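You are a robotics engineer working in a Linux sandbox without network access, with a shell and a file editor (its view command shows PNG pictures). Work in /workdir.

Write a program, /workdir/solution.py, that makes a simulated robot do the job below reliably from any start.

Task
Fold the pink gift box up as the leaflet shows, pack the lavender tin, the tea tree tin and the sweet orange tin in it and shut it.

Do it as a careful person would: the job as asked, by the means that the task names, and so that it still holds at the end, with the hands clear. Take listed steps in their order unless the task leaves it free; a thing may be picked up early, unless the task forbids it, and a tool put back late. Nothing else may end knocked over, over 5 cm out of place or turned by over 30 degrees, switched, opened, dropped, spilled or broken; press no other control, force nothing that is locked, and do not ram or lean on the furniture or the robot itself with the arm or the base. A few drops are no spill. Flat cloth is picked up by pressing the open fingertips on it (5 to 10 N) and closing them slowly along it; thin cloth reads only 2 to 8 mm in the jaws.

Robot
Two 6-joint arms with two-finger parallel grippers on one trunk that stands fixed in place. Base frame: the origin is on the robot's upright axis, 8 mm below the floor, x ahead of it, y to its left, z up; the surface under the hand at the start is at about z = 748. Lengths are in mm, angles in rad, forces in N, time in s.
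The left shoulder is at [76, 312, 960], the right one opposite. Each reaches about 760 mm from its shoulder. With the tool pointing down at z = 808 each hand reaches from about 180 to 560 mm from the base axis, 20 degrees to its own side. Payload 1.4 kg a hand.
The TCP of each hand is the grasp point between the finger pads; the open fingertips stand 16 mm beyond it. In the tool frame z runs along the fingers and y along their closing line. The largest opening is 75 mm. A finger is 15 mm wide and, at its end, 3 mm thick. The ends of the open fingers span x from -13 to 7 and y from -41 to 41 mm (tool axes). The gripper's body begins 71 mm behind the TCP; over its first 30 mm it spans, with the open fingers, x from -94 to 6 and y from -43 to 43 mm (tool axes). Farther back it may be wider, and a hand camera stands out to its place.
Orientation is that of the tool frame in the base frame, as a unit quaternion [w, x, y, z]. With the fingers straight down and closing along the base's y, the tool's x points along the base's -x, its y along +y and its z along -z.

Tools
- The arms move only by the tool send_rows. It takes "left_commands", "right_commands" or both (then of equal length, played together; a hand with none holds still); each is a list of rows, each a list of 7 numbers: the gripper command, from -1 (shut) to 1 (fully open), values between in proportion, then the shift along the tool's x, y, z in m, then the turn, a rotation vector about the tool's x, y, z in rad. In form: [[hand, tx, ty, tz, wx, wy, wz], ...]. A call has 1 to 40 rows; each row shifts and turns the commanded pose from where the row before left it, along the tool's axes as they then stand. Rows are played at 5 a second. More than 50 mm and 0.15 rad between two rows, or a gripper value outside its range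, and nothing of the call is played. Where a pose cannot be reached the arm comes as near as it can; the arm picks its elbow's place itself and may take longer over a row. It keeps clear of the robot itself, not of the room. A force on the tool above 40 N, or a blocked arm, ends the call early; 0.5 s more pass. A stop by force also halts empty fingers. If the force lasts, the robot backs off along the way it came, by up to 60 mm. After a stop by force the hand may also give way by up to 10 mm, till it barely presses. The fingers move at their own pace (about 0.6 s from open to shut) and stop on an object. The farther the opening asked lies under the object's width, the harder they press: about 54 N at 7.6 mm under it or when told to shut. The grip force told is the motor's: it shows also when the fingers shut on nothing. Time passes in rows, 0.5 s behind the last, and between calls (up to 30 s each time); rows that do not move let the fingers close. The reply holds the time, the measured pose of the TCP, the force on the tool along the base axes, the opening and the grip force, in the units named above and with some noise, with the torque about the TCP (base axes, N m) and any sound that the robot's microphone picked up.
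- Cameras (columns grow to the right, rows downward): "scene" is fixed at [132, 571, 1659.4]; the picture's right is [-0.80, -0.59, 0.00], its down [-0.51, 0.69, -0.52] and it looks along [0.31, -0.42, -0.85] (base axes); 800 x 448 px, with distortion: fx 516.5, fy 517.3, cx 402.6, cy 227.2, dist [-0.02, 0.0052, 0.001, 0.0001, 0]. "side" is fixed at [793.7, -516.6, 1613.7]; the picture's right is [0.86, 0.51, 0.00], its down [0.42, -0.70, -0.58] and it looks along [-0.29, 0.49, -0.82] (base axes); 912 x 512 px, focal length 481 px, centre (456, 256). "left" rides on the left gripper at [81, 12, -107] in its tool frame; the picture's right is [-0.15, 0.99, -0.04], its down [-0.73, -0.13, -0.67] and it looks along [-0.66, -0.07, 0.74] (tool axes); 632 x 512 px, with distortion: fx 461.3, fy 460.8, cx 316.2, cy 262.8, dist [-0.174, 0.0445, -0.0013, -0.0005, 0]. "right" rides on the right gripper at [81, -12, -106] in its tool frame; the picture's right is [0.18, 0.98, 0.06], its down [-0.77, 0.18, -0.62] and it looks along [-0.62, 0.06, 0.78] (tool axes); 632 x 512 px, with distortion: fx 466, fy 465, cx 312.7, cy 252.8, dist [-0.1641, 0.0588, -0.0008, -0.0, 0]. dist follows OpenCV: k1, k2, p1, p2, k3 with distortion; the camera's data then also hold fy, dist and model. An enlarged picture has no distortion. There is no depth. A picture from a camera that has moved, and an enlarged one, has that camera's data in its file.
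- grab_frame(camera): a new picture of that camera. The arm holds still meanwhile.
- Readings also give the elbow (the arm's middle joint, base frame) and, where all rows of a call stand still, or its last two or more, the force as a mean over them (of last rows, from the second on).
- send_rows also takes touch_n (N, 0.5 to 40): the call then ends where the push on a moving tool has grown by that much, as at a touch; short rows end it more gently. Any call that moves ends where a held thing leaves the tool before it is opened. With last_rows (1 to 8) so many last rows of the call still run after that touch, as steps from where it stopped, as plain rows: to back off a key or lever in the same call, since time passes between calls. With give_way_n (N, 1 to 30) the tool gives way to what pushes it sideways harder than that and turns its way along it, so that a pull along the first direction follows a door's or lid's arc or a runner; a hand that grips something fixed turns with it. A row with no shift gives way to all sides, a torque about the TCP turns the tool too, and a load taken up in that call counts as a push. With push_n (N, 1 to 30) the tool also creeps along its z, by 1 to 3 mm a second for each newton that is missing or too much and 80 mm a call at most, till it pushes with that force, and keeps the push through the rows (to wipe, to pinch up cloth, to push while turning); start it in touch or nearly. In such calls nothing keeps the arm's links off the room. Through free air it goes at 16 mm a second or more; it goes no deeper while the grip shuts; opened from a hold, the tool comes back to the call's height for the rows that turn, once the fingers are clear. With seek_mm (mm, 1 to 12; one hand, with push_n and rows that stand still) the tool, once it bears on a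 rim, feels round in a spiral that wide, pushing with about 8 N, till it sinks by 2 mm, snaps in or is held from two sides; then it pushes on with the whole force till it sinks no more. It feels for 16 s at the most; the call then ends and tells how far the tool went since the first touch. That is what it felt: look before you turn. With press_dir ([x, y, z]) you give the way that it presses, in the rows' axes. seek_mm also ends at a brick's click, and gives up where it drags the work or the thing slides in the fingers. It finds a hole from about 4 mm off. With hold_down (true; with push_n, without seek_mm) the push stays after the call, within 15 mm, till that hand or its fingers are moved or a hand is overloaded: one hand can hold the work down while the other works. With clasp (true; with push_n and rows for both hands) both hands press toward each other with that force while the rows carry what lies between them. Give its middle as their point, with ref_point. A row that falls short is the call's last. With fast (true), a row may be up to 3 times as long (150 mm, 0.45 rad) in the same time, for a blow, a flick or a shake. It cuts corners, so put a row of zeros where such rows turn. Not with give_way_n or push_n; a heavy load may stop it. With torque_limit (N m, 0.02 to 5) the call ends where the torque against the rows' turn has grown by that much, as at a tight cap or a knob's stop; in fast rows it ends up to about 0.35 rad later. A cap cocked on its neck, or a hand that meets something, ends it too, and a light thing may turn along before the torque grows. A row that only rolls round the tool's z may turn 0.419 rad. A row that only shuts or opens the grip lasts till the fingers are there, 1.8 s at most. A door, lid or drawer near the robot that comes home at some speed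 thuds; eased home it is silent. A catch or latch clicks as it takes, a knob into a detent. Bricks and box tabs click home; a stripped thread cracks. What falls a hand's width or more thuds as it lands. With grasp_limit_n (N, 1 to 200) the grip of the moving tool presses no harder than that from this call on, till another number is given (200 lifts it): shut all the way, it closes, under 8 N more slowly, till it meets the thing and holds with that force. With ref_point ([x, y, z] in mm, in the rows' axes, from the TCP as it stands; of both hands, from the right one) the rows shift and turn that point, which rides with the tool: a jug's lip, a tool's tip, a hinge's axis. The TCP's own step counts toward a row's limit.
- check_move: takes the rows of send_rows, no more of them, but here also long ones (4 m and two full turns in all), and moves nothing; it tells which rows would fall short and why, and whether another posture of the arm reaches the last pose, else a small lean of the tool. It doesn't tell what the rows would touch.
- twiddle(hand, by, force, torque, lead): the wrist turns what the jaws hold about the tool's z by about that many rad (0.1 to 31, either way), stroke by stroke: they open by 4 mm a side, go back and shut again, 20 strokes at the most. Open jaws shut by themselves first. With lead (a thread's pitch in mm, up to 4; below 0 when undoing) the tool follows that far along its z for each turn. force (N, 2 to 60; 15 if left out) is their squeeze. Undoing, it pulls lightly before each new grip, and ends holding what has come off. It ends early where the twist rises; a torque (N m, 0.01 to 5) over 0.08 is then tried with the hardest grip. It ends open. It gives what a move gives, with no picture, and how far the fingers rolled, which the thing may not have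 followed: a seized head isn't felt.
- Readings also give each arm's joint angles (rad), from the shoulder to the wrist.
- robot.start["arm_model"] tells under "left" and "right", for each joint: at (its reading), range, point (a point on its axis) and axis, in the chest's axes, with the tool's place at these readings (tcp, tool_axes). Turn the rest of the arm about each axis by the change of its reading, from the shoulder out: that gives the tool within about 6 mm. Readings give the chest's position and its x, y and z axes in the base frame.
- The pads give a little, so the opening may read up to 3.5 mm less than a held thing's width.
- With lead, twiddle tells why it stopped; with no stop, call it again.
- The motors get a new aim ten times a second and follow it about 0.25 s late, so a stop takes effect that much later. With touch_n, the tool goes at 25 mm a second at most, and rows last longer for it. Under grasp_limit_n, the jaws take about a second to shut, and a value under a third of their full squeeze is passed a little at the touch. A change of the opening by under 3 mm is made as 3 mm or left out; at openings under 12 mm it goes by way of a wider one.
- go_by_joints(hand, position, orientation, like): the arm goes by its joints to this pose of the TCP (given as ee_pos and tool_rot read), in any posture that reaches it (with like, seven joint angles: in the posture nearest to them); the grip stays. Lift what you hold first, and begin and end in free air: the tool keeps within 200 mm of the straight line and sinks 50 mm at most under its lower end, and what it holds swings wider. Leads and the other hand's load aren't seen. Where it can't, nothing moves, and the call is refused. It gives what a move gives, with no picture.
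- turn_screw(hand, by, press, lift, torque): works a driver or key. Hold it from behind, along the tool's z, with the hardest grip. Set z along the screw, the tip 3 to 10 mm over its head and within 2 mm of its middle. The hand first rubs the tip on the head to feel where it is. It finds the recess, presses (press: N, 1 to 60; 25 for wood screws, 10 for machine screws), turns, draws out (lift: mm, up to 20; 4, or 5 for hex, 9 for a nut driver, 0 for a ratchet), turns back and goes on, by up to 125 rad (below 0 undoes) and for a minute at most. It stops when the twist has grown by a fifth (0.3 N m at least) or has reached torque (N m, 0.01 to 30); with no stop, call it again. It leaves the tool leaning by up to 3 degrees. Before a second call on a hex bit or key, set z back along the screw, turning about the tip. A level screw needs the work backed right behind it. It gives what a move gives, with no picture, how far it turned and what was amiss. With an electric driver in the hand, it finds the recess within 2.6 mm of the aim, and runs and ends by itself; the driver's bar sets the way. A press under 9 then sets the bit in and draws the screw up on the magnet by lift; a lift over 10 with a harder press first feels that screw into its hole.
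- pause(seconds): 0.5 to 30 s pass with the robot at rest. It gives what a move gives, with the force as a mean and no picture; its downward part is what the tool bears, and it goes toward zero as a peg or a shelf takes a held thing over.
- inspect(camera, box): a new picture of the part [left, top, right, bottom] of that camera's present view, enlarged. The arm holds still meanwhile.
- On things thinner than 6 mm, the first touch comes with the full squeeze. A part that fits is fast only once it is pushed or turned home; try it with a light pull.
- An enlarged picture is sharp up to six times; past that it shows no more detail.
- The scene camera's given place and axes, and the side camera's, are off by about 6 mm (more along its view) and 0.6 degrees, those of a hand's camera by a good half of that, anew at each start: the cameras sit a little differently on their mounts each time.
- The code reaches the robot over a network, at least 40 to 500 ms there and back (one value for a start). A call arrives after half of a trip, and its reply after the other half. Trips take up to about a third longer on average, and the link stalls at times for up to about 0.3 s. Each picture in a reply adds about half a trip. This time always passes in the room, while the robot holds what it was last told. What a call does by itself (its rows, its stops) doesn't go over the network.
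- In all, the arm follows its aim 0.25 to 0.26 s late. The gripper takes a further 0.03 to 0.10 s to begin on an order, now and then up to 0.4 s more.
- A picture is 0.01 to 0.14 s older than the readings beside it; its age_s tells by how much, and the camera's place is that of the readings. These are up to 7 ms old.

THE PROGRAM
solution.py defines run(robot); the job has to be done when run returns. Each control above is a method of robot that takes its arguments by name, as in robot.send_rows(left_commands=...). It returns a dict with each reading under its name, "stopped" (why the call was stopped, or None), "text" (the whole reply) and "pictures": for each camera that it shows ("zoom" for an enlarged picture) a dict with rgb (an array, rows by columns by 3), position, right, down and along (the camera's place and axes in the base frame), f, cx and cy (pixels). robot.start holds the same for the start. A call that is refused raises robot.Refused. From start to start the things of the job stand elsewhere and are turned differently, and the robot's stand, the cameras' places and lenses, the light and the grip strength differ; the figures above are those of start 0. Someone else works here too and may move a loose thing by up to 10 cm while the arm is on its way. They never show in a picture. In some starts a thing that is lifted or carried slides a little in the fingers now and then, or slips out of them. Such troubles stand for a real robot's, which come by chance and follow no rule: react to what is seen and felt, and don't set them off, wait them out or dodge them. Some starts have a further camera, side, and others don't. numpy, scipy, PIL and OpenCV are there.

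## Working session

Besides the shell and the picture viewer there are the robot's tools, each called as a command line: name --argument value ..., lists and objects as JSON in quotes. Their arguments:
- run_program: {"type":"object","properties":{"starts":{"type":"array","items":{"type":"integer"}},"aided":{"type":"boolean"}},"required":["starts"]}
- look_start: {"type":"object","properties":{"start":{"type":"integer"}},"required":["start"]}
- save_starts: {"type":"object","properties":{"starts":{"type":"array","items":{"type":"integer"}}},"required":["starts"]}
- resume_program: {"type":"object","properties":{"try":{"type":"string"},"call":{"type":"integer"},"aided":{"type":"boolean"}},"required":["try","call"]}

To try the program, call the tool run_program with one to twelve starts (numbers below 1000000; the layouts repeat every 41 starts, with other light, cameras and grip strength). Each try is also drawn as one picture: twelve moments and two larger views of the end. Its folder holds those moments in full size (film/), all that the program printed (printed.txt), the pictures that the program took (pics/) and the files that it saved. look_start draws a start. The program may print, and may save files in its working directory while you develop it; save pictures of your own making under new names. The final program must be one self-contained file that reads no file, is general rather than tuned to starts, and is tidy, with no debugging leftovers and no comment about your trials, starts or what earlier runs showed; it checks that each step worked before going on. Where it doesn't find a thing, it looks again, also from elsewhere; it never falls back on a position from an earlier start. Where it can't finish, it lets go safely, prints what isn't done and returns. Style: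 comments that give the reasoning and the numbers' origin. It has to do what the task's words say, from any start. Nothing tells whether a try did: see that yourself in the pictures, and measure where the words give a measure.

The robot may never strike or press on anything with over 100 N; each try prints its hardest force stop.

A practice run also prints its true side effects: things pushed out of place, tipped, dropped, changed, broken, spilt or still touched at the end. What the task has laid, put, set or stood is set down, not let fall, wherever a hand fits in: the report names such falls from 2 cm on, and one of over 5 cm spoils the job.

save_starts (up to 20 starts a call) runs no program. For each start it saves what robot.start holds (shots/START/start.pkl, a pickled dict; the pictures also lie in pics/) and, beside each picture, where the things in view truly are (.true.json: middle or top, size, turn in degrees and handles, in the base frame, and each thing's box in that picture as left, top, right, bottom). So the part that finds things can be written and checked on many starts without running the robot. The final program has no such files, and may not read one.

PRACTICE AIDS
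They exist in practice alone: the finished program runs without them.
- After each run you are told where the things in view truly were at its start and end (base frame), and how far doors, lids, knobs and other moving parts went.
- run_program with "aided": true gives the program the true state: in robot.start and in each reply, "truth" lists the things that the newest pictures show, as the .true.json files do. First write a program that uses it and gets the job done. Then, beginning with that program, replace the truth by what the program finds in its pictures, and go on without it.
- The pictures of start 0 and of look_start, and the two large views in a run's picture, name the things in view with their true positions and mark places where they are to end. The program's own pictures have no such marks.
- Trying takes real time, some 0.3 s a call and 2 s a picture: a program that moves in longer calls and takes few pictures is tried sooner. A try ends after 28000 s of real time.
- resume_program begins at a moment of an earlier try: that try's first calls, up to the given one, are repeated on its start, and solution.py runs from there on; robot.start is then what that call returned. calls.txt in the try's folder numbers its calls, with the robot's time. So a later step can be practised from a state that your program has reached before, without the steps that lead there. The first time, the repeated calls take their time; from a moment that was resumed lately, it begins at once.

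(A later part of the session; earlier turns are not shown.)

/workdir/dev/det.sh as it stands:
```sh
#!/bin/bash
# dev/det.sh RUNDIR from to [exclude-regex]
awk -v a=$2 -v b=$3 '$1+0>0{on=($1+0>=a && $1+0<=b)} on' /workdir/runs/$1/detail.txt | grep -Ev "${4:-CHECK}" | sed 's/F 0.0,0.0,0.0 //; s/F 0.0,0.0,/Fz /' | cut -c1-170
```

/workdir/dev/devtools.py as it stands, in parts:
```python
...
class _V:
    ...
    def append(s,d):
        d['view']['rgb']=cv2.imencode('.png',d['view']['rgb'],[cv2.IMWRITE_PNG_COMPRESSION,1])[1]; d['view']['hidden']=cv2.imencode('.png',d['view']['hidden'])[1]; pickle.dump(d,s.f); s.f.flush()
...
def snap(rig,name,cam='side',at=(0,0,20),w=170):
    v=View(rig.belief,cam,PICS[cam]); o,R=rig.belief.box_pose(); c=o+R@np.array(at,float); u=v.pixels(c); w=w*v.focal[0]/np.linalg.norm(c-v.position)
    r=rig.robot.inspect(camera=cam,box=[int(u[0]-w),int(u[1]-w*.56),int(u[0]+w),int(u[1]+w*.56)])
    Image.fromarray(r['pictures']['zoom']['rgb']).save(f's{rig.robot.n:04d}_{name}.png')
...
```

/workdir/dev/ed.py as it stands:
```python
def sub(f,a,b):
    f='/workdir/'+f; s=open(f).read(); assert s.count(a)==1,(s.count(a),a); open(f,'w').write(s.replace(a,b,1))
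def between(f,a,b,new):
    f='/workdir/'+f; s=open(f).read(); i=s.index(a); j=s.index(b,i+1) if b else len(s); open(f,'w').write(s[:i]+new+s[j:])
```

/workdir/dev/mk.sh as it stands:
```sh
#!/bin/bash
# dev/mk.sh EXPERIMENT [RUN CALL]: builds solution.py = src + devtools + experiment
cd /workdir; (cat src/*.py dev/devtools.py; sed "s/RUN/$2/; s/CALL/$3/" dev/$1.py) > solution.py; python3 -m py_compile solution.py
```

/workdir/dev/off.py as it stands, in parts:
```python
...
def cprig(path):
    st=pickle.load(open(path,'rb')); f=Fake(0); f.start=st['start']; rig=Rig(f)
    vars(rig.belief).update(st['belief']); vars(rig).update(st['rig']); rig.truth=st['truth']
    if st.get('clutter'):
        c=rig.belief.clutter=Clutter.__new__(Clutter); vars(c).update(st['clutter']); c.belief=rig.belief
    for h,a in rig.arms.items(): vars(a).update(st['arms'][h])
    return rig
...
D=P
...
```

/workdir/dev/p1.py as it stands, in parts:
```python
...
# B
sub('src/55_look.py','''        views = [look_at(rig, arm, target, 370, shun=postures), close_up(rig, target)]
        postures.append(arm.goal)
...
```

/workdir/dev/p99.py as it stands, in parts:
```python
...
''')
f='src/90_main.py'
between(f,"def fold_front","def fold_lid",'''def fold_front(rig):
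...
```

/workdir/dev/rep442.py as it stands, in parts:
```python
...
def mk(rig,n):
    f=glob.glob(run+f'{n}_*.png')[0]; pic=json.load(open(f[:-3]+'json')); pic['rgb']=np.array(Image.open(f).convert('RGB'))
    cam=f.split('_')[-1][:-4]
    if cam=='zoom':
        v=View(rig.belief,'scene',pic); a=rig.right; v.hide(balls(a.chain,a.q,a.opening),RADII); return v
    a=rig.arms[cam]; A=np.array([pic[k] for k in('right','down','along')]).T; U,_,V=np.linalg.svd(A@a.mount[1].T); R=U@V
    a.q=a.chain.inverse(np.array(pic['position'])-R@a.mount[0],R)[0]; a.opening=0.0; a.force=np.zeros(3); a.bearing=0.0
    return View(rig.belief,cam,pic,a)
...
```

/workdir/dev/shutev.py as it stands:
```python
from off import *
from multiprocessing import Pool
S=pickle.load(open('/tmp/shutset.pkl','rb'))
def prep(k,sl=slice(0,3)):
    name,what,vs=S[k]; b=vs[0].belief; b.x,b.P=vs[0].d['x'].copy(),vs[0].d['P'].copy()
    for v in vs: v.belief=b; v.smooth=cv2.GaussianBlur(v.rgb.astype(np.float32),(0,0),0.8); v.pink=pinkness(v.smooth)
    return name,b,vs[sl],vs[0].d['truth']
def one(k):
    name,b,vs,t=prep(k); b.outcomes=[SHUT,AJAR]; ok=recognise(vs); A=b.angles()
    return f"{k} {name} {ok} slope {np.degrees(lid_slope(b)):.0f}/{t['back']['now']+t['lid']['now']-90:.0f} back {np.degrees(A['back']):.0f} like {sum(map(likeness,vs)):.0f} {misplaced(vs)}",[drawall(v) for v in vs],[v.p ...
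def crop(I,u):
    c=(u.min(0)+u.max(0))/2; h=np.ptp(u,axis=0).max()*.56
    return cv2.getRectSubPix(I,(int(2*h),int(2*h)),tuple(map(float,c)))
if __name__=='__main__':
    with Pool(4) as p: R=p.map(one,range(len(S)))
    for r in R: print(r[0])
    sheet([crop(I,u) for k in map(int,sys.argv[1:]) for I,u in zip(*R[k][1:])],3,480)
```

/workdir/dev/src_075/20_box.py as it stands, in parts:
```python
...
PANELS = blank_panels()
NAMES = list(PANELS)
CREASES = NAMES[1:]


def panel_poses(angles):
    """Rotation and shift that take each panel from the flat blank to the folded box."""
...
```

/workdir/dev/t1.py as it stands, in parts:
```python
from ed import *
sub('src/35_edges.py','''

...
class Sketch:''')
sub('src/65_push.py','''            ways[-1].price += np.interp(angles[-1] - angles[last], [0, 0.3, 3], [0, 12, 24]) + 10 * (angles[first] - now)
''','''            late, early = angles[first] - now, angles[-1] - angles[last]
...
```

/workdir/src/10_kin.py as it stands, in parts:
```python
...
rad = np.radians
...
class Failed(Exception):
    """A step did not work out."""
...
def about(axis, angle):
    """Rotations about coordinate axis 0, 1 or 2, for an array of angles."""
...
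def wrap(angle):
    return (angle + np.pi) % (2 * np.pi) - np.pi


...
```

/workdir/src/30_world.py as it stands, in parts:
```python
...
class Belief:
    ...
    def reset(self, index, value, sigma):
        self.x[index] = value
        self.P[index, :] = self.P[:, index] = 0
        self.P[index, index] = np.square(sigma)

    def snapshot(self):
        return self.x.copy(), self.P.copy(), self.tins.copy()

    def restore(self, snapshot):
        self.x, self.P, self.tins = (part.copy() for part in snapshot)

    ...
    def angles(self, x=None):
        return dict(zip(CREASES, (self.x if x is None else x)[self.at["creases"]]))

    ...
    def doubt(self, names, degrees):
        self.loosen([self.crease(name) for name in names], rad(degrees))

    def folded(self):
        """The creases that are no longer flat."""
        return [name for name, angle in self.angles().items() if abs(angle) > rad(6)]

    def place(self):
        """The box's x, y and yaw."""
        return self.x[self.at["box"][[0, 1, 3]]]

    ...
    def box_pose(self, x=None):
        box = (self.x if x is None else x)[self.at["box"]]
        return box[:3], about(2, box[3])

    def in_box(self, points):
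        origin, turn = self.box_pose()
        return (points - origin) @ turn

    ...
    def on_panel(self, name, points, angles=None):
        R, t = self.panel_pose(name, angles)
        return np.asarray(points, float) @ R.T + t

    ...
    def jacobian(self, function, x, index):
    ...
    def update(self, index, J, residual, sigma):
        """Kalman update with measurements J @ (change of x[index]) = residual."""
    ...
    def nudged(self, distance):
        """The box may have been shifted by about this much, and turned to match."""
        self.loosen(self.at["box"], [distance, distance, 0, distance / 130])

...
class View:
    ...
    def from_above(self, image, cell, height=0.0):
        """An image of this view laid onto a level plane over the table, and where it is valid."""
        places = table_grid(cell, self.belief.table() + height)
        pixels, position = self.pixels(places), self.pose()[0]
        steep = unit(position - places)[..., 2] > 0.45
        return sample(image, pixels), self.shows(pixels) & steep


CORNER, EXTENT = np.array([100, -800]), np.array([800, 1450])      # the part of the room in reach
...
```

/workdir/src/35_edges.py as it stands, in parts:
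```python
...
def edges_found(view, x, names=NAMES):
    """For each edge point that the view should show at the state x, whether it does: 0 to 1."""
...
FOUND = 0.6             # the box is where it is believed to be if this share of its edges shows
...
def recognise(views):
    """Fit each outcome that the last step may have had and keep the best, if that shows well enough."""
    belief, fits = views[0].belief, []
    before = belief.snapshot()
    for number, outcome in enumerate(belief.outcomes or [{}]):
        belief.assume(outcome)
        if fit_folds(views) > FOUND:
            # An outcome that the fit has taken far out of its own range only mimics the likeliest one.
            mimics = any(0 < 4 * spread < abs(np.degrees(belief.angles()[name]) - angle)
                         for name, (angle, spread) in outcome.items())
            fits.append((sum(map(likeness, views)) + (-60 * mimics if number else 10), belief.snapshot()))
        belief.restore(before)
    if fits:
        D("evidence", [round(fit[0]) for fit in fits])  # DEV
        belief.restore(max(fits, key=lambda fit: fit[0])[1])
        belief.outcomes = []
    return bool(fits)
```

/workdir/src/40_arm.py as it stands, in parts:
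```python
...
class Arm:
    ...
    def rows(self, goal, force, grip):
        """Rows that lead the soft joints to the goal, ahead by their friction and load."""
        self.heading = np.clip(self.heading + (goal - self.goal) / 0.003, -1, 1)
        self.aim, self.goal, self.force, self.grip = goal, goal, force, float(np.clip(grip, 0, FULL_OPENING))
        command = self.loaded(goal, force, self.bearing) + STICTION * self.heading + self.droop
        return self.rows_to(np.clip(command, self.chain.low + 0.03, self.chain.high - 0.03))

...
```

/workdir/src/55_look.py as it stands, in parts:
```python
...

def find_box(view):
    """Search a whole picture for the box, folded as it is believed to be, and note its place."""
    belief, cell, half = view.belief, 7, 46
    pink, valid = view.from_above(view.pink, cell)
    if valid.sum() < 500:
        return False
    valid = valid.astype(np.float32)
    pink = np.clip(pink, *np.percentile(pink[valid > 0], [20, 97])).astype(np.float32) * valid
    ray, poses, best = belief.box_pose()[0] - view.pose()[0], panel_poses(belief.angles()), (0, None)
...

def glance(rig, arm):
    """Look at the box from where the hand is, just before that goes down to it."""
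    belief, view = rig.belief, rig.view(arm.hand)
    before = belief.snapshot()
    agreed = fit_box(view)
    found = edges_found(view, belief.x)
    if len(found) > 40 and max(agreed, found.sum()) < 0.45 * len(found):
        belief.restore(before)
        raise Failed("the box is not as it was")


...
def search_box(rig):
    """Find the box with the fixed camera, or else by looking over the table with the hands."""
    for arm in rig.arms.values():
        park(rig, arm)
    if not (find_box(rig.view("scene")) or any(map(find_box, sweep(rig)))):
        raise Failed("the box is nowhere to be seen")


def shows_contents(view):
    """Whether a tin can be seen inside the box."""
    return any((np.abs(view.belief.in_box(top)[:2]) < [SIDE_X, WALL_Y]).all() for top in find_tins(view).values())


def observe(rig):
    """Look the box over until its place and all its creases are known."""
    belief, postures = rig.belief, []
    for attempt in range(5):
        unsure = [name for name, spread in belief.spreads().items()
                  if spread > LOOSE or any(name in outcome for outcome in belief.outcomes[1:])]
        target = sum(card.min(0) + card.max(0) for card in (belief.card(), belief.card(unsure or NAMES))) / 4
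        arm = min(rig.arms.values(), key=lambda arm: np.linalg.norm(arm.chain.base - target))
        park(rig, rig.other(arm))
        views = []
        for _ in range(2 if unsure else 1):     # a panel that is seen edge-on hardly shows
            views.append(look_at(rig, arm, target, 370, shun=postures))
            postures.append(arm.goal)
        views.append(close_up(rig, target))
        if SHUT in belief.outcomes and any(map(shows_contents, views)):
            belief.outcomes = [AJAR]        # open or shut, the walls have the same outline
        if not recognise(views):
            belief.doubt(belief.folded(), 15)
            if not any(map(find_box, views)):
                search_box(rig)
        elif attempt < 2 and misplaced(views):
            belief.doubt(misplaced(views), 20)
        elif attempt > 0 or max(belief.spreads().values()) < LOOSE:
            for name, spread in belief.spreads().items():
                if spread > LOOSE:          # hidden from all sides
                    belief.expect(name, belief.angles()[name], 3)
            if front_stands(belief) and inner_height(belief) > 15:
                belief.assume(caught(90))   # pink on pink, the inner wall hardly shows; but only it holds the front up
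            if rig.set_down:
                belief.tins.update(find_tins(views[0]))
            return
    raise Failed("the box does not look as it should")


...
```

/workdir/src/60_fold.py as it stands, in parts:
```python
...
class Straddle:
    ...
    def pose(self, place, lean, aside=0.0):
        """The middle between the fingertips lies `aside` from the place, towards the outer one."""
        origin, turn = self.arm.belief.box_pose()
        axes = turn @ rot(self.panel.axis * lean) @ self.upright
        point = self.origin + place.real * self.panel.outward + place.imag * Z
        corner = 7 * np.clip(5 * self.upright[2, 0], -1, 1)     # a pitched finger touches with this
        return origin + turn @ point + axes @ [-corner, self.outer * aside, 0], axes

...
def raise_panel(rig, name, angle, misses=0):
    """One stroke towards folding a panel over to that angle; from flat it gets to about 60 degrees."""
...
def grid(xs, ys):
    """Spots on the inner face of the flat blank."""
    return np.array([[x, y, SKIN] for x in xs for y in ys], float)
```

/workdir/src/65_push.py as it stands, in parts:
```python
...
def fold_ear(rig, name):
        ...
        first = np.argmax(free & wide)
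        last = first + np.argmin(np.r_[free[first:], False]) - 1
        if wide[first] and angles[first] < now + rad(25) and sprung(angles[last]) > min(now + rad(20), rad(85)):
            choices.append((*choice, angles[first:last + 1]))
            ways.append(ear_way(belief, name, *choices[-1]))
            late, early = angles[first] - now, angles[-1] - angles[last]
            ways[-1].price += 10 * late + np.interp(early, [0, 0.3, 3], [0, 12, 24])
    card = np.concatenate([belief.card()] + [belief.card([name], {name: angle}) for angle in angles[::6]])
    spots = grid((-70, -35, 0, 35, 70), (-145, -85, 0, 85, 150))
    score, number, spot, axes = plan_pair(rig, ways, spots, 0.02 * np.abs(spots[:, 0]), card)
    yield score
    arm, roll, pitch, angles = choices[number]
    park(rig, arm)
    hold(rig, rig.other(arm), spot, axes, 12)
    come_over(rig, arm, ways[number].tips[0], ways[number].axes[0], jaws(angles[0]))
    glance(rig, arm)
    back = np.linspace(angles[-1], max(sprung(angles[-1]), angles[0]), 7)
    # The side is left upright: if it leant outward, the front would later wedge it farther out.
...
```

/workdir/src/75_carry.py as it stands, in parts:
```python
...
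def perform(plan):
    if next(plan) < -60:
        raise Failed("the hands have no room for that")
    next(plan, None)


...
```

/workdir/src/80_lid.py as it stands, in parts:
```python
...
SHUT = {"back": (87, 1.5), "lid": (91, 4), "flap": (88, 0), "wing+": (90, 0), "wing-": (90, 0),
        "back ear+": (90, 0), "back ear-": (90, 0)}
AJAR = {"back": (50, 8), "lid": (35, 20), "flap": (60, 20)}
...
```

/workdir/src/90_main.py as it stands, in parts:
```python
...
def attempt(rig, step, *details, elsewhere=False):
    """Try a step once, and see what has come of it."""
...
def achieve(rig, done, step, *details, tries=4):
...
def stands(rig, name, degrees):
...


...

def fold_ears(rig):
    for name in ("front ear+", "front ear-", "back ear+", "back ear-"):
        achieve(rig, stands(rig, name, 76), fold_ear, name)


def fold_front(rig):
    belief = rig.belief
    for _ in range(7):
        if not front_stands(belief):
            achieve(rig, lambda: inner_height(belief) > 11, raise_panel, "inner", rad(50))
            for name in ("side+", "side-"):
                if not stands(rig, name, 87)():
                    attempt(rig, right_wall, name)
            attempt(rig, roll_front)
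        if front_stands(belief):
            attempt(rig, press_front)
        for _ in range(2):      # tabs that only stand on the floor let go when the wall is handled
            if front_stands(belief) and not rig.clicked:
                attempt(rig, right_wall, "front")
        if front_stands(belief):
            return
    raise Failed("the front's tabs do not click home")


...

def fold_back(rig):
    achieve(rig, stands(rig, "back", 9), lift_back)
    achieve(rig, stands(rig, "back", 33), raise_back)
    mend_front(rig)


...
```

View /workdir/pics/w.png

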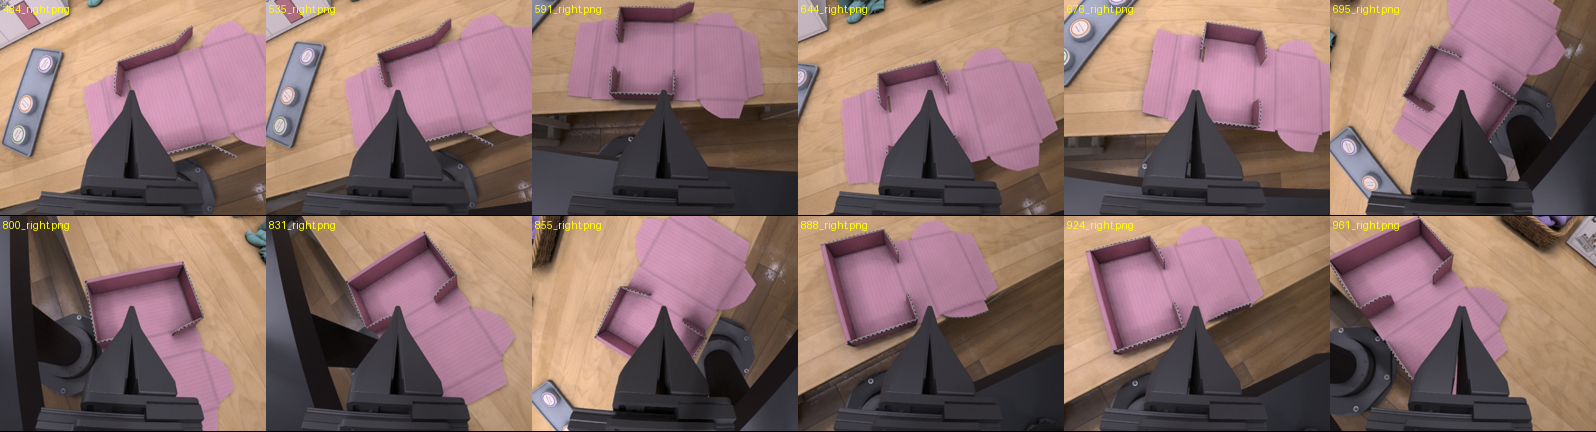

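```bash
cd /workdir && dev/det.sh 105_start836 571 598 | cut -c1-150; echo; dev/det.sh 095_start46 435 460 | grep "fe-" | cut -c1-150; dev/det.sh 100_start60 537 562 | grep "fe-"| cut -c1-150; sed -n '/^class Straddle/,$p' src/60_fold.py
```

```text
571 RAISE_PANEL inner 50 0 score 16
576 glance r -0.4,0.0,0.0
578 sink r 19,-133,12 err -0.7,-2.3,-0.6 |1| 
580 land r 19,-133,0.7 err -1.0,-2.3,0.6 Fz -2.5 |5| box=[388, -142, 746],182,t0
582 land r 19,-133,1.1 err -1.3,-2.2,1.0 Fz -5.0 |6| 
584 pry r 19,-133,2.5 err 0.5,-0.0,1.4 Fz -24 |27| 
586 pry r 20,-131,1.9 err 1.0,-1.1,0.8 F 0.0,5.5,-24 |26| open 67.3 10.8 box=[388, -140, 746],182,t0 be+=87
588 pry r 19,-123,22 err 0.5,-4.7,0.2 F 0.0,5.5,-22 |21| open 56.4 8.7 box=[389, -141, 746],182,t0 top=22 inner=32
589 1154s == dwell box=[390, -152, 746],182,t0 top=14 inner=30 s+=90 s-=90 fe+=86 fe-=79 be+=87 be-=86
591 pry r 22,-138,7.8 err 3.1,2.4,-1.8 |6| box=[391, -153, 746],182,t0 top=8 inner=14 fe-=78
evidence [84]

451 680s == dwell box=[398, -180, 744],179,t0 top=4 inner=39 s+=88 s-=87 fe+=88 fe-=74 be+=86 be-=86
453 pry r 28,-134,7.1 err 3.6,3.5,-2.6 |5| top=1 inner=18 fe-=73
  459 690s obs[4] at 396,-180,179 e(-2,1,-2,0) inner=20/18^44 fe-=93/73
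550 pry r 14,-130,3.7 err -1.9,-0.2,2.6 F 0.0,5.5,-24 |23| open 68.3 12.6 box=[388, -59, 733],182,t0 fe-=85
553 885s == dwell box=[391, -72, 733],182,t0 top=16 inner=28 s+=90 s-=89 fe+=87 fe-=77 be+=88 be-=86
555 pry r 13,-137,9.2 err -2.0,2.1,-2.4 |7| box=[391, -73, 733],182,t0 top=8 inner=11 fe-=75
class Straddle:
    """Hand poses with one finger on either side of a crease that lies on the table.

    Places are complex numbers: outward from the crease, and up. A positive lean tips the hand
    inward, `pitch` tips it along the crease, and `roll` is the side that its camera is on.
    """

    def __init__(self, arm, name, along, roll, pitch=0.0):
        self.arm, self.name, self.panel = arm, name, PANELS[name]
        self.origin = self.panel.pivot + along * np.abs(self.panel.axis)
        self.upright = rot(self.panel.outward * pitch) @ frame(-Z, roll * self.panel.axis)
        self.outer = self.upright[:, 1] @ self.panel.outward    # the outer finger's side in the tool
        outline = self.panel.outline.astype(np.float32)
        self.depth = max(depth for depth in np.arange(38, 51, 0.25) if cv2.pointPolygonTest(
            outline, tuple((self.origin + depth * self.panel.outward)[:2]), False) >= 0)

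    def edge(self, angles=None):
        R, t = panel_poses({**self.arm.belief.angles(), **(angles or {})})[self.name]
        edge = R @ (self.origin + self.depth * self.panel.outward) + t - self.origin
        return edge @ self.panel.outward + 1j * edge[2]

    def force(self, inward, down):
        return -inward * self.arm.belief.box_pose()[1] @ self.panel.outward - down * Z

    def pose(self, place, lean, aside=0.0):
        """The middle between the fingertips lies `aside` from the place, towards the outer one."""
        origin, turn = self.arm.belief.box_pose()
        axes = turn @ rot(self.panel.axis * lean) @ self.upright
        point = self.origin + place.real * self.panel.outward + place.imag * Z
        corner = 7 * np.clip(5 * self.upright[2, 0], -1, 1)     # a pitched finger touches with this
        return origin + turn @ point + axes @ [-corner, self.outer * aside, 0], axes

    def heeled(self, lean, opening):
        """The pose with the inner fingertip on its spot."""
        return self.pose(SKIN * 1j - self.heel, lean, opening / 2)

    def stroke(self, leans):
        """Poses that turn about the inner fingertip while the outer pad carries the edge."""
        edge = self.edge()
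        heel = self.heel = min(FULL_OPENING - 5 - edge.real, self.depth - 2.5)
        poses = [self.heeled(LEVEL, FULL_OPENING)]
        for lean in leans:
            crease = heel * np.exp(-1j * (lean - LEVEL))
            span = crease.real + np.sqrt(max(self.depth ** 2 - (edge.imag - crease.imag) ** 2, 0))
            poses.append(self.heeled(lean, span))
        return poses

    def room(self):
        """Room for prying, to the robot's own limits and to the card that already stands."""
        tips, axes = map(np.array, zip(*self.stroke([LEAN / 2, LEAN]) + [self.heeled(LEAN, 15)]))
        belief = self.arm.belief
        card = belief.card([name for name in NAMES if name not in carried(self.name)])
        card = card[card[:, 2] > belief.table() + 12]
        room = leeway(self.arm, tips, axes, -PRESS * Z, [FULL_OPENING] * 3 + [15], bearing=-HEEL * self.outer)[0].min()
        if len(card):
            room = min([room] + [2 * hand_gap(card, *self.heeled(lean, opening), opening) for lean, opening
                                 in ((LEVEL, FULL_OPENING), (LEAN, FULL_OPENING), (LEAN, 20))])
        return room


def pry(rig, hand, angle, inward):
    """Raise a panel's edge: no finger fits under flat card, so friction has to lift it.

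    The inner finger presses the neighbouring panel down, the outer one squeezes the cut edge,
    and the hand tips inward. It pushes `inward` so that the inner finger's friction holds the blank still.
    """
    arm = hand.arm
    tip, axes = hand.stroke([])[0]
    sink(rig, arm, tip + 12 * Z, axes)
    land(rig, arm, tip, axes)
    miss = arm.pose()[0] - tip
    poses = [(tip + miss, axes) for tip, axes in hand.stroke(np.linspace(LEVEL, LEAN, 9))[1:]]
    arm.bearing = -HEEL * hand.outer
    rig.move(arm, [arm.goal] * 3, np.outer([0.5, 0.75, 1], -PRESS * Z))
    arm.grip = min(hand.heel * np.sin(angle) / np.sin(angle - LEAN + LEVEL), 38)
    rig.move(arm, arm.line(poses[:1] * 4), hand.force(inward, PRESS), grasp_limit_n=13)
    arm.bearing = -42 * hand.outer          # beyond the inner finger, to lift with the outer one
    rig.move(arm, arm.line(poses[1:], 10), hand.force(inward, PRESS - 2))
    rig.wait(5)                             # a crease takes its set within seconds
    S(rig, "dwell")  # DEV
    # Open and come upright about the inner fingertip, which would drag the card if it moved.
    openings = np.r_[np.linspace(arm.opening, FULL_OPENING, 5)[1:], [FULL_OPENING] * 5]
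    leans = np.r_[[LEAN] * 3, np.linspace(LEAN, rad(8), 6)]
    miss = arm.pose()[0] - hand.heeled(LEAN, arm.opening)[0]
    tips, axes = zip(*map(hand.heeled, leans, openings))
    arm.bearing = -33 * hand.outer
    rig.move(arm, arm.joints(tips + miss, axes)[0], np.outer([15] + [10] * 6 + [5, 0], -Z), openings)
    arm.bearing = 0.0


# Where along each crease its panel has a straight edge to squeeze.
PRY_SPOTS = {"side": (0, -20, 20), "inner": (20, -20), "wing": (180, 172, 190), "flap": (0, -30, 30)}


def raise_panel(rig, name, angle, misses=0):
    """One stroke towards folding a panel over to that angle; from flat it gets to about 60 degrees."""
    belief = rig.belief
    hands = [Straddle(*choice) for choice in itertools.product(
        rig.arms.values(), [name], PRY_SPOTS[name.strip("+-")], (1, -1), rad([0, -10, 10]))]
    scores = [worth(hand.room()) - 30 * abs(hand.upright[2, 0])
              - 0.08 * np.linalg.norm(np.abs(hand.origin) - np.abs(hands[0].origin)) for hand in hands]
    yield max(scores)
    hand = hands[np.argmax(scores)]
    park(rig, rig.other(hand.arm))
    come_over(rig, hand.arm, *hand.stroke([])[0], FULL_OPENING)
    glance(rig, hand.arm)
    belief.doubt(carried(name), 20)
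    belief.doubt(["front", "top"] if name == "inner" else [], 3)
    pry(rig, hand, angle, (5.5, 4.3, 6.7)[misses % 3])      # the arm's level force is only known to 1 or 2 N
    belief.expect(name, min(sprung(angle), 2.5 * belief.angles()[name] + rad(25)), 25)
    belief.nudged(5.0)
    rise(rig, hand.arm)


def grid(xs, ys):
    """Spots on the inner face of the flat blank."""
    return np.array([[x, y, SKIN] for x in xs for y in ys], float)
```

```bash
cd /workdir && sed -n 1,15p src/60_fold.py | grep "="; sed -n '/^def hand_gap/,/^def [a-g,i-z]/p' src/*.py | head -30; grep -n "^def worth" -A4 src/*.py | cut -d- -f3-; ls runs/105_start836/ | grep "cp_5"; ls runs/105_start836/pics | grep "^000"; cat > dev/e41.py <<'E'
RESUME='/workdir/runs/RUN/cp_CALL.pkl'; CPS=False
_S=S
def S(rig,name):
    _S(rig,name)
    for cam in PICS:
        if cam in('side','scene'): snap(rig,name+cam,cam,(0,-70,30),110)
    rig.robot.grab_frame(camera='right'); _S(rig,name)
def experiment(rig):
    perform(raise_panel(rig,'inner',rad(50))); S(rig,'end')
E
dev/mk.sh e41 105_start836 571
```

```text
PRESS = 24.0            # N; with a friction of 0.5, finger and table then each bear 12 N sideways
HEEL = 28.0             # mm off the open hand's middle; a push there leaves an eighth to the outer finger
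LEVEL = rad(-2)         # the lean at which one open finger is on the card, the other on the table
LEAN = rad(40)          # leaning farther, the inner fingertip digs into the card
def hand_gap(points, tips, axes, opening=0.0):
    """Least distance from the points to the hand, for each pose of its fingertip."""
    local = (points - tips[..., None, :]).astype(np.float32) @ axes.astype(np.float32)
    x, y, back = local[..., 0], np.abs(local[..., 1]), -local[..., 2]
    thickness = np.clip(0.415 * back - 3.5, 3.1 + 0.175 * back, 24)
    finger = np.max([-back, back - 90, x - 7, -0.83 * (x + 7 + 0.68 * back),
                     opening / 2 - y - 50 * (opening == 0), 0.95 * (y - opening / 2 - thickness)], axis=0)
    body = np.max([72 - back, back - 215, x - 7, -94 - x, y - 43], axis=0)
    camera = np.sqrt((x - 86) ** 2 + y ** 2 + (back - 128) ** 2) - 26
    return np.minimum(np.minimum(finger, body), camera).min(-1)


def standing(axes):
src/50_plan.py:221:def worth(room):
    """Room counts fully up to 15 mm and hardly beyond 40; a lack of it counts tenfold."""
    return np.interp(room, [-1000, 0, 15, 40], [-10000, 0, 15, 22])


cp_523.pkl
cp_571.pkl
000_left.json
000_left.png
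000_right.json
000_right.png
000_scene.json
000_scene.png
000_side.json
000_side.png
```

resume_program --try "105_start836" --call 571 --aided true

```text
start 836: the program ran to its end; ended at 1166 s after 28 calls; force stops 0; side effects: none; picture: runs/106_start836/film.png
truly, at the start (base frame, mm): pink gift box middle [432.0, -145.0, 746.0], turned -171.0 degrees; lavender tin middle [400.0, 144.0, 758.0], turned -79.0 degrees; pink gift box inside top [433.0, -147.0, 748.0], turned -171.0 degrees; tea tree tin middle [545.0, 233.0, 758.0], turned -89.0 degrees; sweet orange tin middle [457.0, 197.0, 758.0], turned -135.0 degrees; pink gift box right front ear middle [300.0, -77.0, 746.0], turned to -0.0 degrees (shut 90.0, open 0.0); pink gift box right side middle [313.0, -164.0, 746.0], turned to 0.0 degrees (shut 90.0, open 0.0); pink gift box front wall middle [419.0, -60.0, 746.0], turned to -0.0 degrees (shut 90.0, open 0.0); pink gift box wall top middle [415.0, -33.0, 746.0], turned to -0.0 degrees (shut 90.0, open 0.0); pink gift box inner wall middle [411.0, -6.0, 746.0], turned to -0.0 degrees (shut 90.0, open 0.0); pink gift box right back ear middle [327.0, -248.0, 746.0], turned to 0.0 degrees (shut 90.0, open 0.0); pink gift box back wall middle [446.0, -230.0, 746.0], turned to -0.0 degrees (shut 90.0, open 0.0); pink gift box left front ear middle [538.0, -40.0, 746.0], turned to -0.0 degrees (shut 90.0, open 0.0); pink gift box right lid wing middle [350.0, -329.0, 746.0], turned to 0.0 degrees (shut 90.0, open 0.0); pink gift box left side middle [552.0, -126.0, 746.0], turned to 0.0 degrees (shut 90.0, open 0.0); pink gift box lid middle [458.0, -309.0, 746.0], turned to -0.0 degrees (shut 90.0, open 0.0)
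truly, at the end (base frame, mm): pink gift box middle [389.0, -144.0, 746.0], turned -178.0 degrees; lavender tin middle [400.0, 144.0, 758.0], turned -79.0 degrees; pink gift box inside top [389.0, -145.0, 748.0], turned -178.0 degrees; tea tree tin middle [545.0, 233.0, 758.0], turned -89.0 degrees; sweet orange tin middle [457.0, 197.0, 758.0], turned -135.0 degrees; pink gift box inner wall middle [383.0, -6.0, 756.0], turned to 23.1 degrees (shut 90.0, open 0.0); pink gift box wall top middle [384.0, -30.0, 746.0], turned to 1.4 degrees (shut 90.0, open 0.0); pink gift box right front ear middle [319.0, -86.0, 771.0], turned to 86.8 degrees (shut 90.0, open 0.0); pink gift box front wall middle [385.0, -58.0, 746.0], turned to 0.0 degrees (shut 90.0, open 0.0); pink gift box left front ear middle [454.0, -82.0, 771.0], turned to 87.6 degrees (shut 90.0, open 0.0); pink gift box right side middle [292.0, -147.0, 771.0], turned to 89.6 degrees (shut 90.0, open 0.0); pink gift box left side middle [485.0, -140.0, 771.0], turned to 89.1 degrees (shut 90.0, open 0.0); pink gift box right back ear middle [321.0, -206.0, 771.0], turned to 87.2 degrees (shut 90.0, open 0.0); pink gift box left back ear middle [461.0, -201.0, 771.0], turned to 86.8 degrees (shut 90.0, open 0.0); pink gift box back wall middle [392.0, -229.0, 746.0], turned to -0.1 degrees (shut 90.0, open 0.0); tin tray middle [485.0, 201.0, 750.0], turned -50.0 degrees
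truly, parts that move: pink gift box right front ear turns from 90 (shut) to 0 (open) degrees: -0 at the start, -52 to 147.3 on the way, 86.8 at the end; pink gift box right side turns from 90 (shut) to 0 (open) degrees: 0 at the start, 0 to 155.4 on the way, 89.6 at the end; pink gift box front wall turns from 90 (shut) to 0 (open) degrees: -0 at the start, -2.7 to 0.7 on the way, 0 at the end; pink gift box wall top turns from 90 (shut) to 0 (open) degrees: -0 at the start, -0.2 to 11.8 on the way, 1.4 at the end; pink gift box inner wall turns from 90 (shut) to 0 (open) degrees: -0 at the start, -0 to 45.8 on the way, 23.1 at the end; pink gift box right back ear turns from 90 (shut) to 0 (open) degrees: 0 at the start, -52.4 to 137.2 on the way, 87.2 at the end; pink gift box back wall turns from 90 (shut) to 0 (open) degrees: -0 at the start, -2.3 to 0.4 on the way, -0.1 at the end; pink gift box left front ear turns from 90 (shut) to 0 (open) degrees: -0 at the start, -35.4 to 157 on the way, 87.6 at the end
```

```bash
cd /workdir && cp dev/final_104.py solution.py; dev/det.sh 106_start836 584 600 | cut -c1-150; python3 - <<'E'
import glob
from PIL import Image
fs=sorted(glob.glob('/workdir/runs/106_start836/s0*.png'))
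W=Image.new('RGB',(1400,400))
for k,f in enumerate(fs[:2]):
    i=Image.open(f).convert('RGB'); i.thumbnail((700,400)); W.paste(i,(k*700,0))
W.save('/workdir/pics/w.png')
E
for d in runs/099_* runs/10[035]_*; do awk '/RAISE_PANEL inner/{on=1;next} on&&/^[0-9]+ [A-Z]/{on=0} on' $d/detail.txt | awk '/ land /&&/box=/{match($0,/box=\[[^]]*\]/); b=substr($0,RSTART+4,RLENGTH-4)} /== dwell/{match($0,/box=\[[^]]*\]/); e=substr($0,RSTART+4,RLENGTH-4); split(b,B,/[][, ]+/); split(e,E,/[][, ]+/); match($0,/fe-=[0-9]*/); f=substr($0,RSTART+4,RLENGTH-4);  match($0,/be-=[0-9]*/); g=substr($0,RSTART+4,RLENGTH-4); printf "%s:%s,%s ", b?E[3]-B[3]:"?", f, g; b=""}'; done
```

```text
584 pry r 20,-132,2.5 err 0.4,-0.1,1.8 Fz -24 |28| 
586 pry r 21,-131,1.4 err 1.5,-0.9,0.6 F 0.0,5.5,-24 |28| open 67.7 8.3 box=[388, -141, 746],182,t0 be+=87
588 pry r 20,-122,22 err 1.0,-3.9,0.5 F 0.0,5.5,-22 |21| open 55.4 8.0 box=[389, -142, 746],182,t0 top=12 inner=45
589 1154s == dwell box=[389, -143, 746],182,t0 top=9 inner=46 s+=90 s-=89 fe+=87 fe-=89 be+=87 be-=87
592 1154s == dwell box=[389, -143, 746],182,t0 top=9 inner=46 s+=90 s-=89 fe+=87 fe-=89 be+=87 be-=87
594 pry r 25,-136,7.7 err 4.3,2.8,-1.9 |5| box=[389, -144, 746],182,t0 top=1 inner=23 fe-=88
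596 1163s == end box=[389, -144, 746],182,t0 top=1 inner=23 s+=90 s-=89 fe+=87 fe-=88 be+=87 be-=87
599 1163s == end box=[389, -144, 746],182,t0 top=1 inner=23 s+=90 s-=89 fe+=87 fe-=88 be+=87 be-=87
END 599 at 382,-146,182 e(-6,-2,-3,0) top=0^12 inner=24^45 s+=89 s-=89 fe+=87 fe-=89/88 be+=88 be-=88
?:80,86 -8:75,87 ?:89,90 ?:83,87 ?:82,87 -7:78,86 ?:80,86 -17:79,86 ?:83,87 ?:87,87 ?:75,86 ?:78,87 ?:86,86 ?:85,87 ?:79,86 ?:86,87 -14:82,84 ?:83,87 ?:80,86 -4:86,86 -2:88,87 -10:82,86 ?:88,87 -11:77,86 ?:77,83 ?:82,86 ?:86,87 -10:79,86 ?:81,86 
```

View /workdir/pics/w.png

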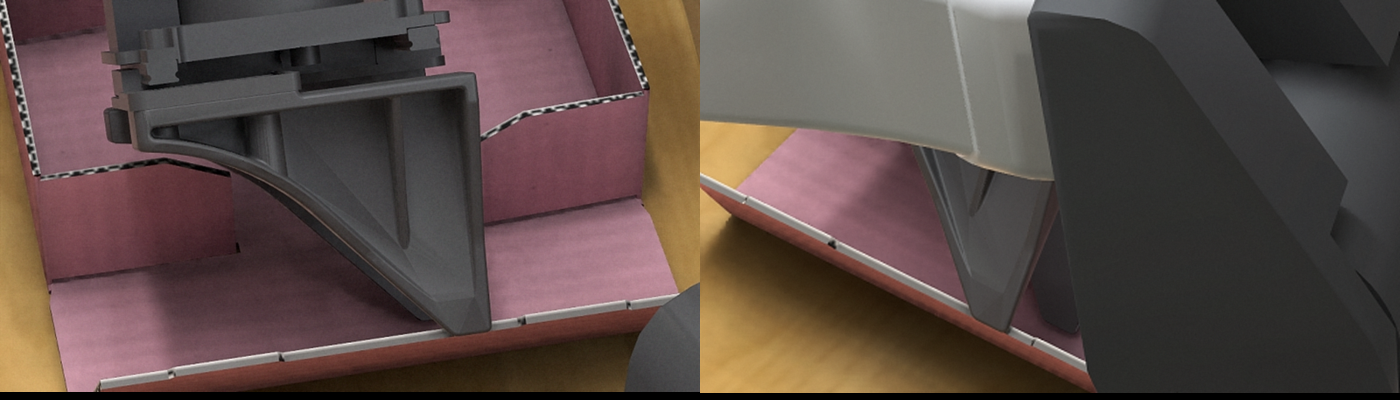

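```bash
cd /workdir/dev && python3 - <<'E'
from ed import sub
sub('src/90_main.py','''def fold_ears(rig):
    for name in ("front ear+", "front ear-", "back ear+", "back ear-"):
        achieve(rig, stands(rig, name, 76), fold_ear, name)
''','''def fold_ears(rig, names=EARS):
    for name in names:
        if not stands(rig, name, 80)():
            attempt(rig, fold_ear, name)
        achieve(rig, stands(rig, name, 76), fold_ear, name)


def check_ears(rig, names):
    """Handling the blank shifts the ears, and one that juts out by 20 degrees jams the wall beneath it."""
    rig.belief.doubt(names, 8)
    observe(rig)
    fold_ears(rig, names)
''')
sub('src/90_main.py','''raise_panel, "inner", rad(50))
''','''raise_panel, "inner", rad(50))
            if not stands(rig, "front", 15)():
                check_ears(rig, EARS)
''')
sub('src/90_main.py','''def fold_back(rig):
''','''def fold_back(rig):
    if not stands(rig, "back", 20)():
        check_ears(rig, EARS[2:])
''')
sub('src/20_box.py','''CREASES = NAMES[1:]
''','''CREASES = NAMES[1:]
EARS = ["front ear+", "front ear-", "back ear+", "back ear-"]
''')
sub('src/65_push.py','''    spots = grid((-70, -35, 0, 35, 70), (-145, -85, 0, 85, 150))
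''','''    rows = {"inner": -145, "front": -85, "floor": 0, "back": 85, "lid": 150}       # of those that still lie flat
    spots = grid((-70, -35, 0, 35, 70), [y for panel, y in rows.items()
                                         if np.linalg.norm(belief.in_box(belief.on_panel(panel, y * Y)) - y * Y) < 4])
''')
E
cat > rep836.py <<'E'
import off
from off import *
import rep442
rep442.run='/workdir/runs/104_start836/pics/'
cp=max(glob.glob('/workdir/runs/105_start836/cp_*.pkl'),key=lambda f:int(f.split('_')[-1][:-4]))
def show(b,*a): print(*a,np.round(b.place()[:2]),round(np.degrees(b.place()[2])),{k:round(np.degrees(v)) for k,v in b.angles().items() if k in('back','lid','flap','front','side+','side-')})
if __name__=='__main__':
  for ns in ((1255,1262,1263),(1266,1271,1272),(1305,)):
    for dbt in (15,0):
        rig=cprig(cp); b=rig.belief; b.nudged(3.0); vs=[rep442.mk(rig,n) if n!=1305 else None for n in ns]
        if vs[0] is None: continue
        b.doubt(b.folded(),dbt); s=b.snapshot()
        for n,v in zip(ns,vs):
            b.restore(s); b.outcomes=[AJAR]; r=find_box(v); show(b,n,dbt,r)
E
python3 rep836.py; echo "true 371,-13,191 back 49 lid 22 flap 34"
```

```text
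1255 15 True [373. -62.] 11 {'front': 80, 'back': 50, 'lid': 35, 'flap': 60, 'side+': 89, 'side-': 90}
1262 15 True [398. -36.] 101 {'front': 88, 'back': 36, 'lid': 31, 'flap': 86, 'side+': 95, 'side-': 111}
1263 15 True [373. -59.] 189 {'front': 49, 'back': 72, 'lid': 6, 'flap': 50, 'side+': 89, 'side-': 90}
1255 0 True [374. -62.] 10 {'front': 88, 'back': 50, 'lid': 69, 'flap': 60, 'side+': 90, 'side-': 90}
1262 0 False [ 387. -132.] 178 {'front': 88, 'back': 45, 'lid': 0, 'flap': 73, 'side+': 90, 'side-': 90}
1263 0 False [ 387. -132.] 178 {'front': 88, 'back': 45, 'lid': 0, 'flap': 73, 'side+': 90, 'side-': 90}
1266 15 False [ 387. -132.] 178 {'front': 88, 'back': 45, 'lid': 0, 'flap': 73, 'side+': 90, 'side-': 90}
1271 15 True [363. -15.] 191 {'front': 89, 'back': 52, 'lid': 16, 'flap': 38, 'side+': 89, 'side-': 89}
1272 15 True [366. -17.] 191 {'front': 51, 'back': 50, 'lid': 20, 'flap': 33, 'side+': 88, 'side-': 90}
1266 0 False [ 387. -132.] 178 {'front': 88, 'back': 45, 'lid': 0, 'flap': 73, 'side+': 90, 'side-': 90}
1271 0 True [363. -15.] 191 {'front': 88, 'back': 54, 'lid': 14, 'flap': 37, 'side+': 90, 'side-': 90}
1272 0 True [366. -17.] 190 {'front': 88, 'back': 49, 'lid': 22, 'flap': 31, 'side+': 90, 'side-': 90}
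true 371,-13,191 back 49 lid 22 flap 34
```

```bash
cd /workdir/dev && python3 - <<'E'
from ed import sub, between
between('src/55_look.py','def find_box(view):','def glance(rig, arm):','''def box_places(view):
    """Where a picture's pink has the box's outline: the best x, y and yaw, and the best near the last yaw."""
    belief, cell, half = view.belief, 7, 46
    pink, valid = view.from_above(view.pink, cell)
    if valid.sum() < 500:
        return []
    valid = valid.astype(np.float32)
    pink = np.clip(pink, *np.percentile(pink[valid > 0], [20, 97])).astype(np.float32) * valid
    ray, places = belief.box_pose()[0] - view.pose()[0], []
    forms = [panel_poses({**belief.angles(), **{name: rad(angle) for name, (angle, _) in outcome.items()}})
             for outcome in belief.outcomes or [{}]]
    for poses, yaw in itertools.product(forms, rad(np.arange(0, 360, 4))):
        shape = np.zeros((2 * half + 1,) * 2, np.float32)
        for name, (R, t) in poses.items():
            corners = (PANELS[name].outline @ R[:, :2].T + t) @ about(2, yaw).T
            corners = (corners - np.outer(corners[:, 2], ray / ray[2]))[:, 1::-1] / cell + half
            cv2.fillPoly(shape, [np.round(corners).astype(np.int32)], 1)
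        # The correlation of the box's outline with pinkness, over the cells in view around it.
        around = cv2.dilate(shape, np.ones((9, 9)))
        inner, whole, inner_sum, whole_sum, squares = (
            cv2.filter2D(image, -1, kernel, borderType=cv2.BORDER_CONSTANT) for image, kernel in
            ((valid, shape), (valid + 1e-4, around), (pink, shape), (pink, around), (pink ** 2, around)))
        spread = (inner - inner ** 2 / whole + 30) * (squares - whole_sum ** 2 / whole + 3)
        score = (inner_sum - inner * whole_sum / whole) / np.sqrt(np.maximum(spread, 1))
        if score.max() > 0.6:
            places.append((score.max(), *CORNER + cell * np.array(np.unravel_index(score.argmax(), score.shape)), yaw))
    near = [place for place in places if abs(wrap(place[3] - belief.place()[2])) < rad(45)]
    return [place[1:] for place in sorted({max(some) for some in (places, near) if some})]


def place_box(view, place):
    """Take the box to be there; a search gives its place only relative to the camera, whose own is uncertain."""
    belief = view.belief
    belief.reset(belief.at["box"][[0, 1, 3]], place, [200, 200, 1])
    (position, axes), index = view.pose(), np.r_[view.index, belief.at["box"]]
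    aim, heading = (belief.box_pose()[0] - position) @ axes, belief.box_pose()[1][:, 0] @ axes

    def in_camera(x):
        (position, axes), (origin, turn) = view.pose(x), belief.box_pose(x)
        ray = axes @ aim
        miss = origin - position - ray * (origin - position)[2] / ray[2]
        return np.r_[miss[:2], axes @ heading @ turn[:, 1]]

    spread = np.multiply([5, 5, 0.04], 2 if belief.folded() else 1)     # folds blur the outline
    belief.update(index, belief.jacobian(in_camera, belief.x, index), np.zeros(3), spread)


def find_box(*views):
    """Search whole pictures for the box, and note the place that shows best in all of them together."""
    belief, fits = views[0].belief, []
    before, outcomes = belief.snapshot(), belief.outcomes
    for number, view in enumerate(views):
        for place in box_places(view):
            place_box(view, place)
            if recognise(views[number:] + views[:number]):
                fits.append((sum(np.sum(edges_found(each, belief.x) - FOUND) for each in views), belief.snapshot()))
            belief.restore(before)
            belief.outcomes = outcomes
    return keep_best(belief, fits)


''')
sub('src/35_edges.py','''    if fits:
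        D("evidence", [round(fit[0]) for fit in fits])  # DEV
        belief.restore(max(fits, key=lambda fit: fit[0])[1])
        belief.outcomes = []
    return bool(fits)
''','''    return keep_best(belief, fits)


def keep_best(belief, fits):
    """Settle on the best of these pairs of a score and a snapshot, if there is any."""
    if fits:
        D("evidence", [round(fit[0]) for fit in fits])  # DEV
        belief.restore(max(fits, key=lambda fit: fit[0])[1])
        belief.outcomes = []
    return bool(fits)
''')
sub('src/55_look.py','''    belief, postures = rig.belief, []
    for attempt in range(5):
''','''    belief, postures = rig.belief, []
    known, outcomes = belief.snapshot(), belief.outcomes
    for attempt in range(5):
''')
sub('src/55_look.py','''        if SHUT in belief.outcomes and any(map(shows_contents, views)):
            belief.outcomes = [AJAR]        # open or shut, the walls have the same outline
        if not recognise(views):
            belief.doubt(belief.folded(), 15)
            if not any(map(find_box, views)):
                search_box(rig)
''','''        if SHUT in outcomes and any(map(find_tins, views)):
            outcomes = belief.outcomes = [AJAR]     # open or shut, the walls have the same outline; the tins tell
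        if not recognise(views):
            belief.restore(known)           # whatever an earlier round has made of it was a mistake
            belief.outcomes = outcomes
            if attempt > 1 or not find_box(*views):
                belief.doubt(belief.folded(), 15)
                if not find_box(*views):
                    search_box(rig)
''')
between('src/55_look.py','def shows_contents(view):','def observe(rig):','')
sub('src/55_look.py','''    raise Failed("the box does not look as it should")
''','''    belief.restore(known)
    belief.outcomes = outcomes
    raise Failed("the box does not look as it should")
''')
E
cat > rep836b.py <<'E'
from rep836 import *
import shutev
for ns in ((1255,1262,1263),(1266,1271,1272),(1279,1282,1283)):
    rig=cprig(cp); b=rig.belief; b.nudged(3.0); vs=[rep442.mk(rig,n) for n in ns]; b.outcomes=[AJAR]; t=time.time(); r=find_box(*vs); show(b,ns,r,round(time.time()-t))
name,b,vs,t=shutev.prep(9); b.outcomes=[AJAR]; r=find_box(*vs); show(b,name,r); print(vs[0].d['tbox'][:2],np.degrees(vs[0].d['tbox'][3]),[t[k]['now'] for k in('back','lid','flap')])
for k in (20,28,35,40):
    name,b,vs,t=shutev.prep(k); show(b,name); b.x[b.at['box'][[0,1,3]]]+=[50,-60,.25]; b.outcomes=[SHUT,AJAR]; r=recognise(vs); r2=r or find_box(*vs); show(b,'  moved:',r,r2)
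E
python3 rep836b.py
```

```text
(1255, 1262, 1263) False 10 [ 387. -132.] 178 {'front': 88, 'back': 45, 'lid': 0, 'flap': 73, 'side+': 90, 'side-': 90}
(1266, 1271, 1272) True 10 [364. -15.] 191 {'front': 88, 'back': 48, 'lid': 23, 'flap': 31, 'side+': 90, 'side-': 90}
(1279, 1282, 1283) True 8 [366. -17.] 191 {'front': 89, 'back': 51, 'lid': 19, 'flap': 60, 'side+': 90, 'side-': 90}
098_start2 True [365. -64.] 202 {'front': 95, 'back': 44, 'lid': 62, 'flap': -2, 'side+': 90, 'side-': 90}
[365.19 -67.79] -158.4170635775326 [51.8, 55.3, -6.2]
099_start10 [ 363. -119.] 178 {'front': 89, 'back': 42, 'lid': 1, 'flap': 70, 'side+': 90, 'side-': 90}
  moved: False True [ 364. -117.] 178 {'front': 91, 'back': 85, 'lid': 93, 'flap': 88, 'side+': 90, 'side-': 90}
099_start54 [384. -74.] 177 {'front': 89, 'back': 44, 'lid': 1, 'flap': 74, 'side+': 90, 'side-': 90}
  moved: False True [385. -73.] 358 {'front': 88, 'back': 88, 'lid': 89, 'flap': 88, 'side+': 90, 'side-': 90}
100_start41 [381. -45.] 178 {'front': 90, 'back': 41, 'lid': 5, 'flap': 70, 'side+': 90, 'side-': 90}
  moved: False True [382. -43.] 178 {'front': 89, 'back': 87, 'lid': 89, 'flap': 88, 'side+': 90, 'side-': 90}
100_start56 [414. -75.] 170 {'front': 89, 'back': 41, 'lid': 1, 'flap': 72, 'side+': 90, 'side-': 90}
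  moved: False True [415. -72.] 170 {'front': 89, 'back': 87, 'lid': 91, 'flap': 88, 'side+': 90, 'side-': 90}
```

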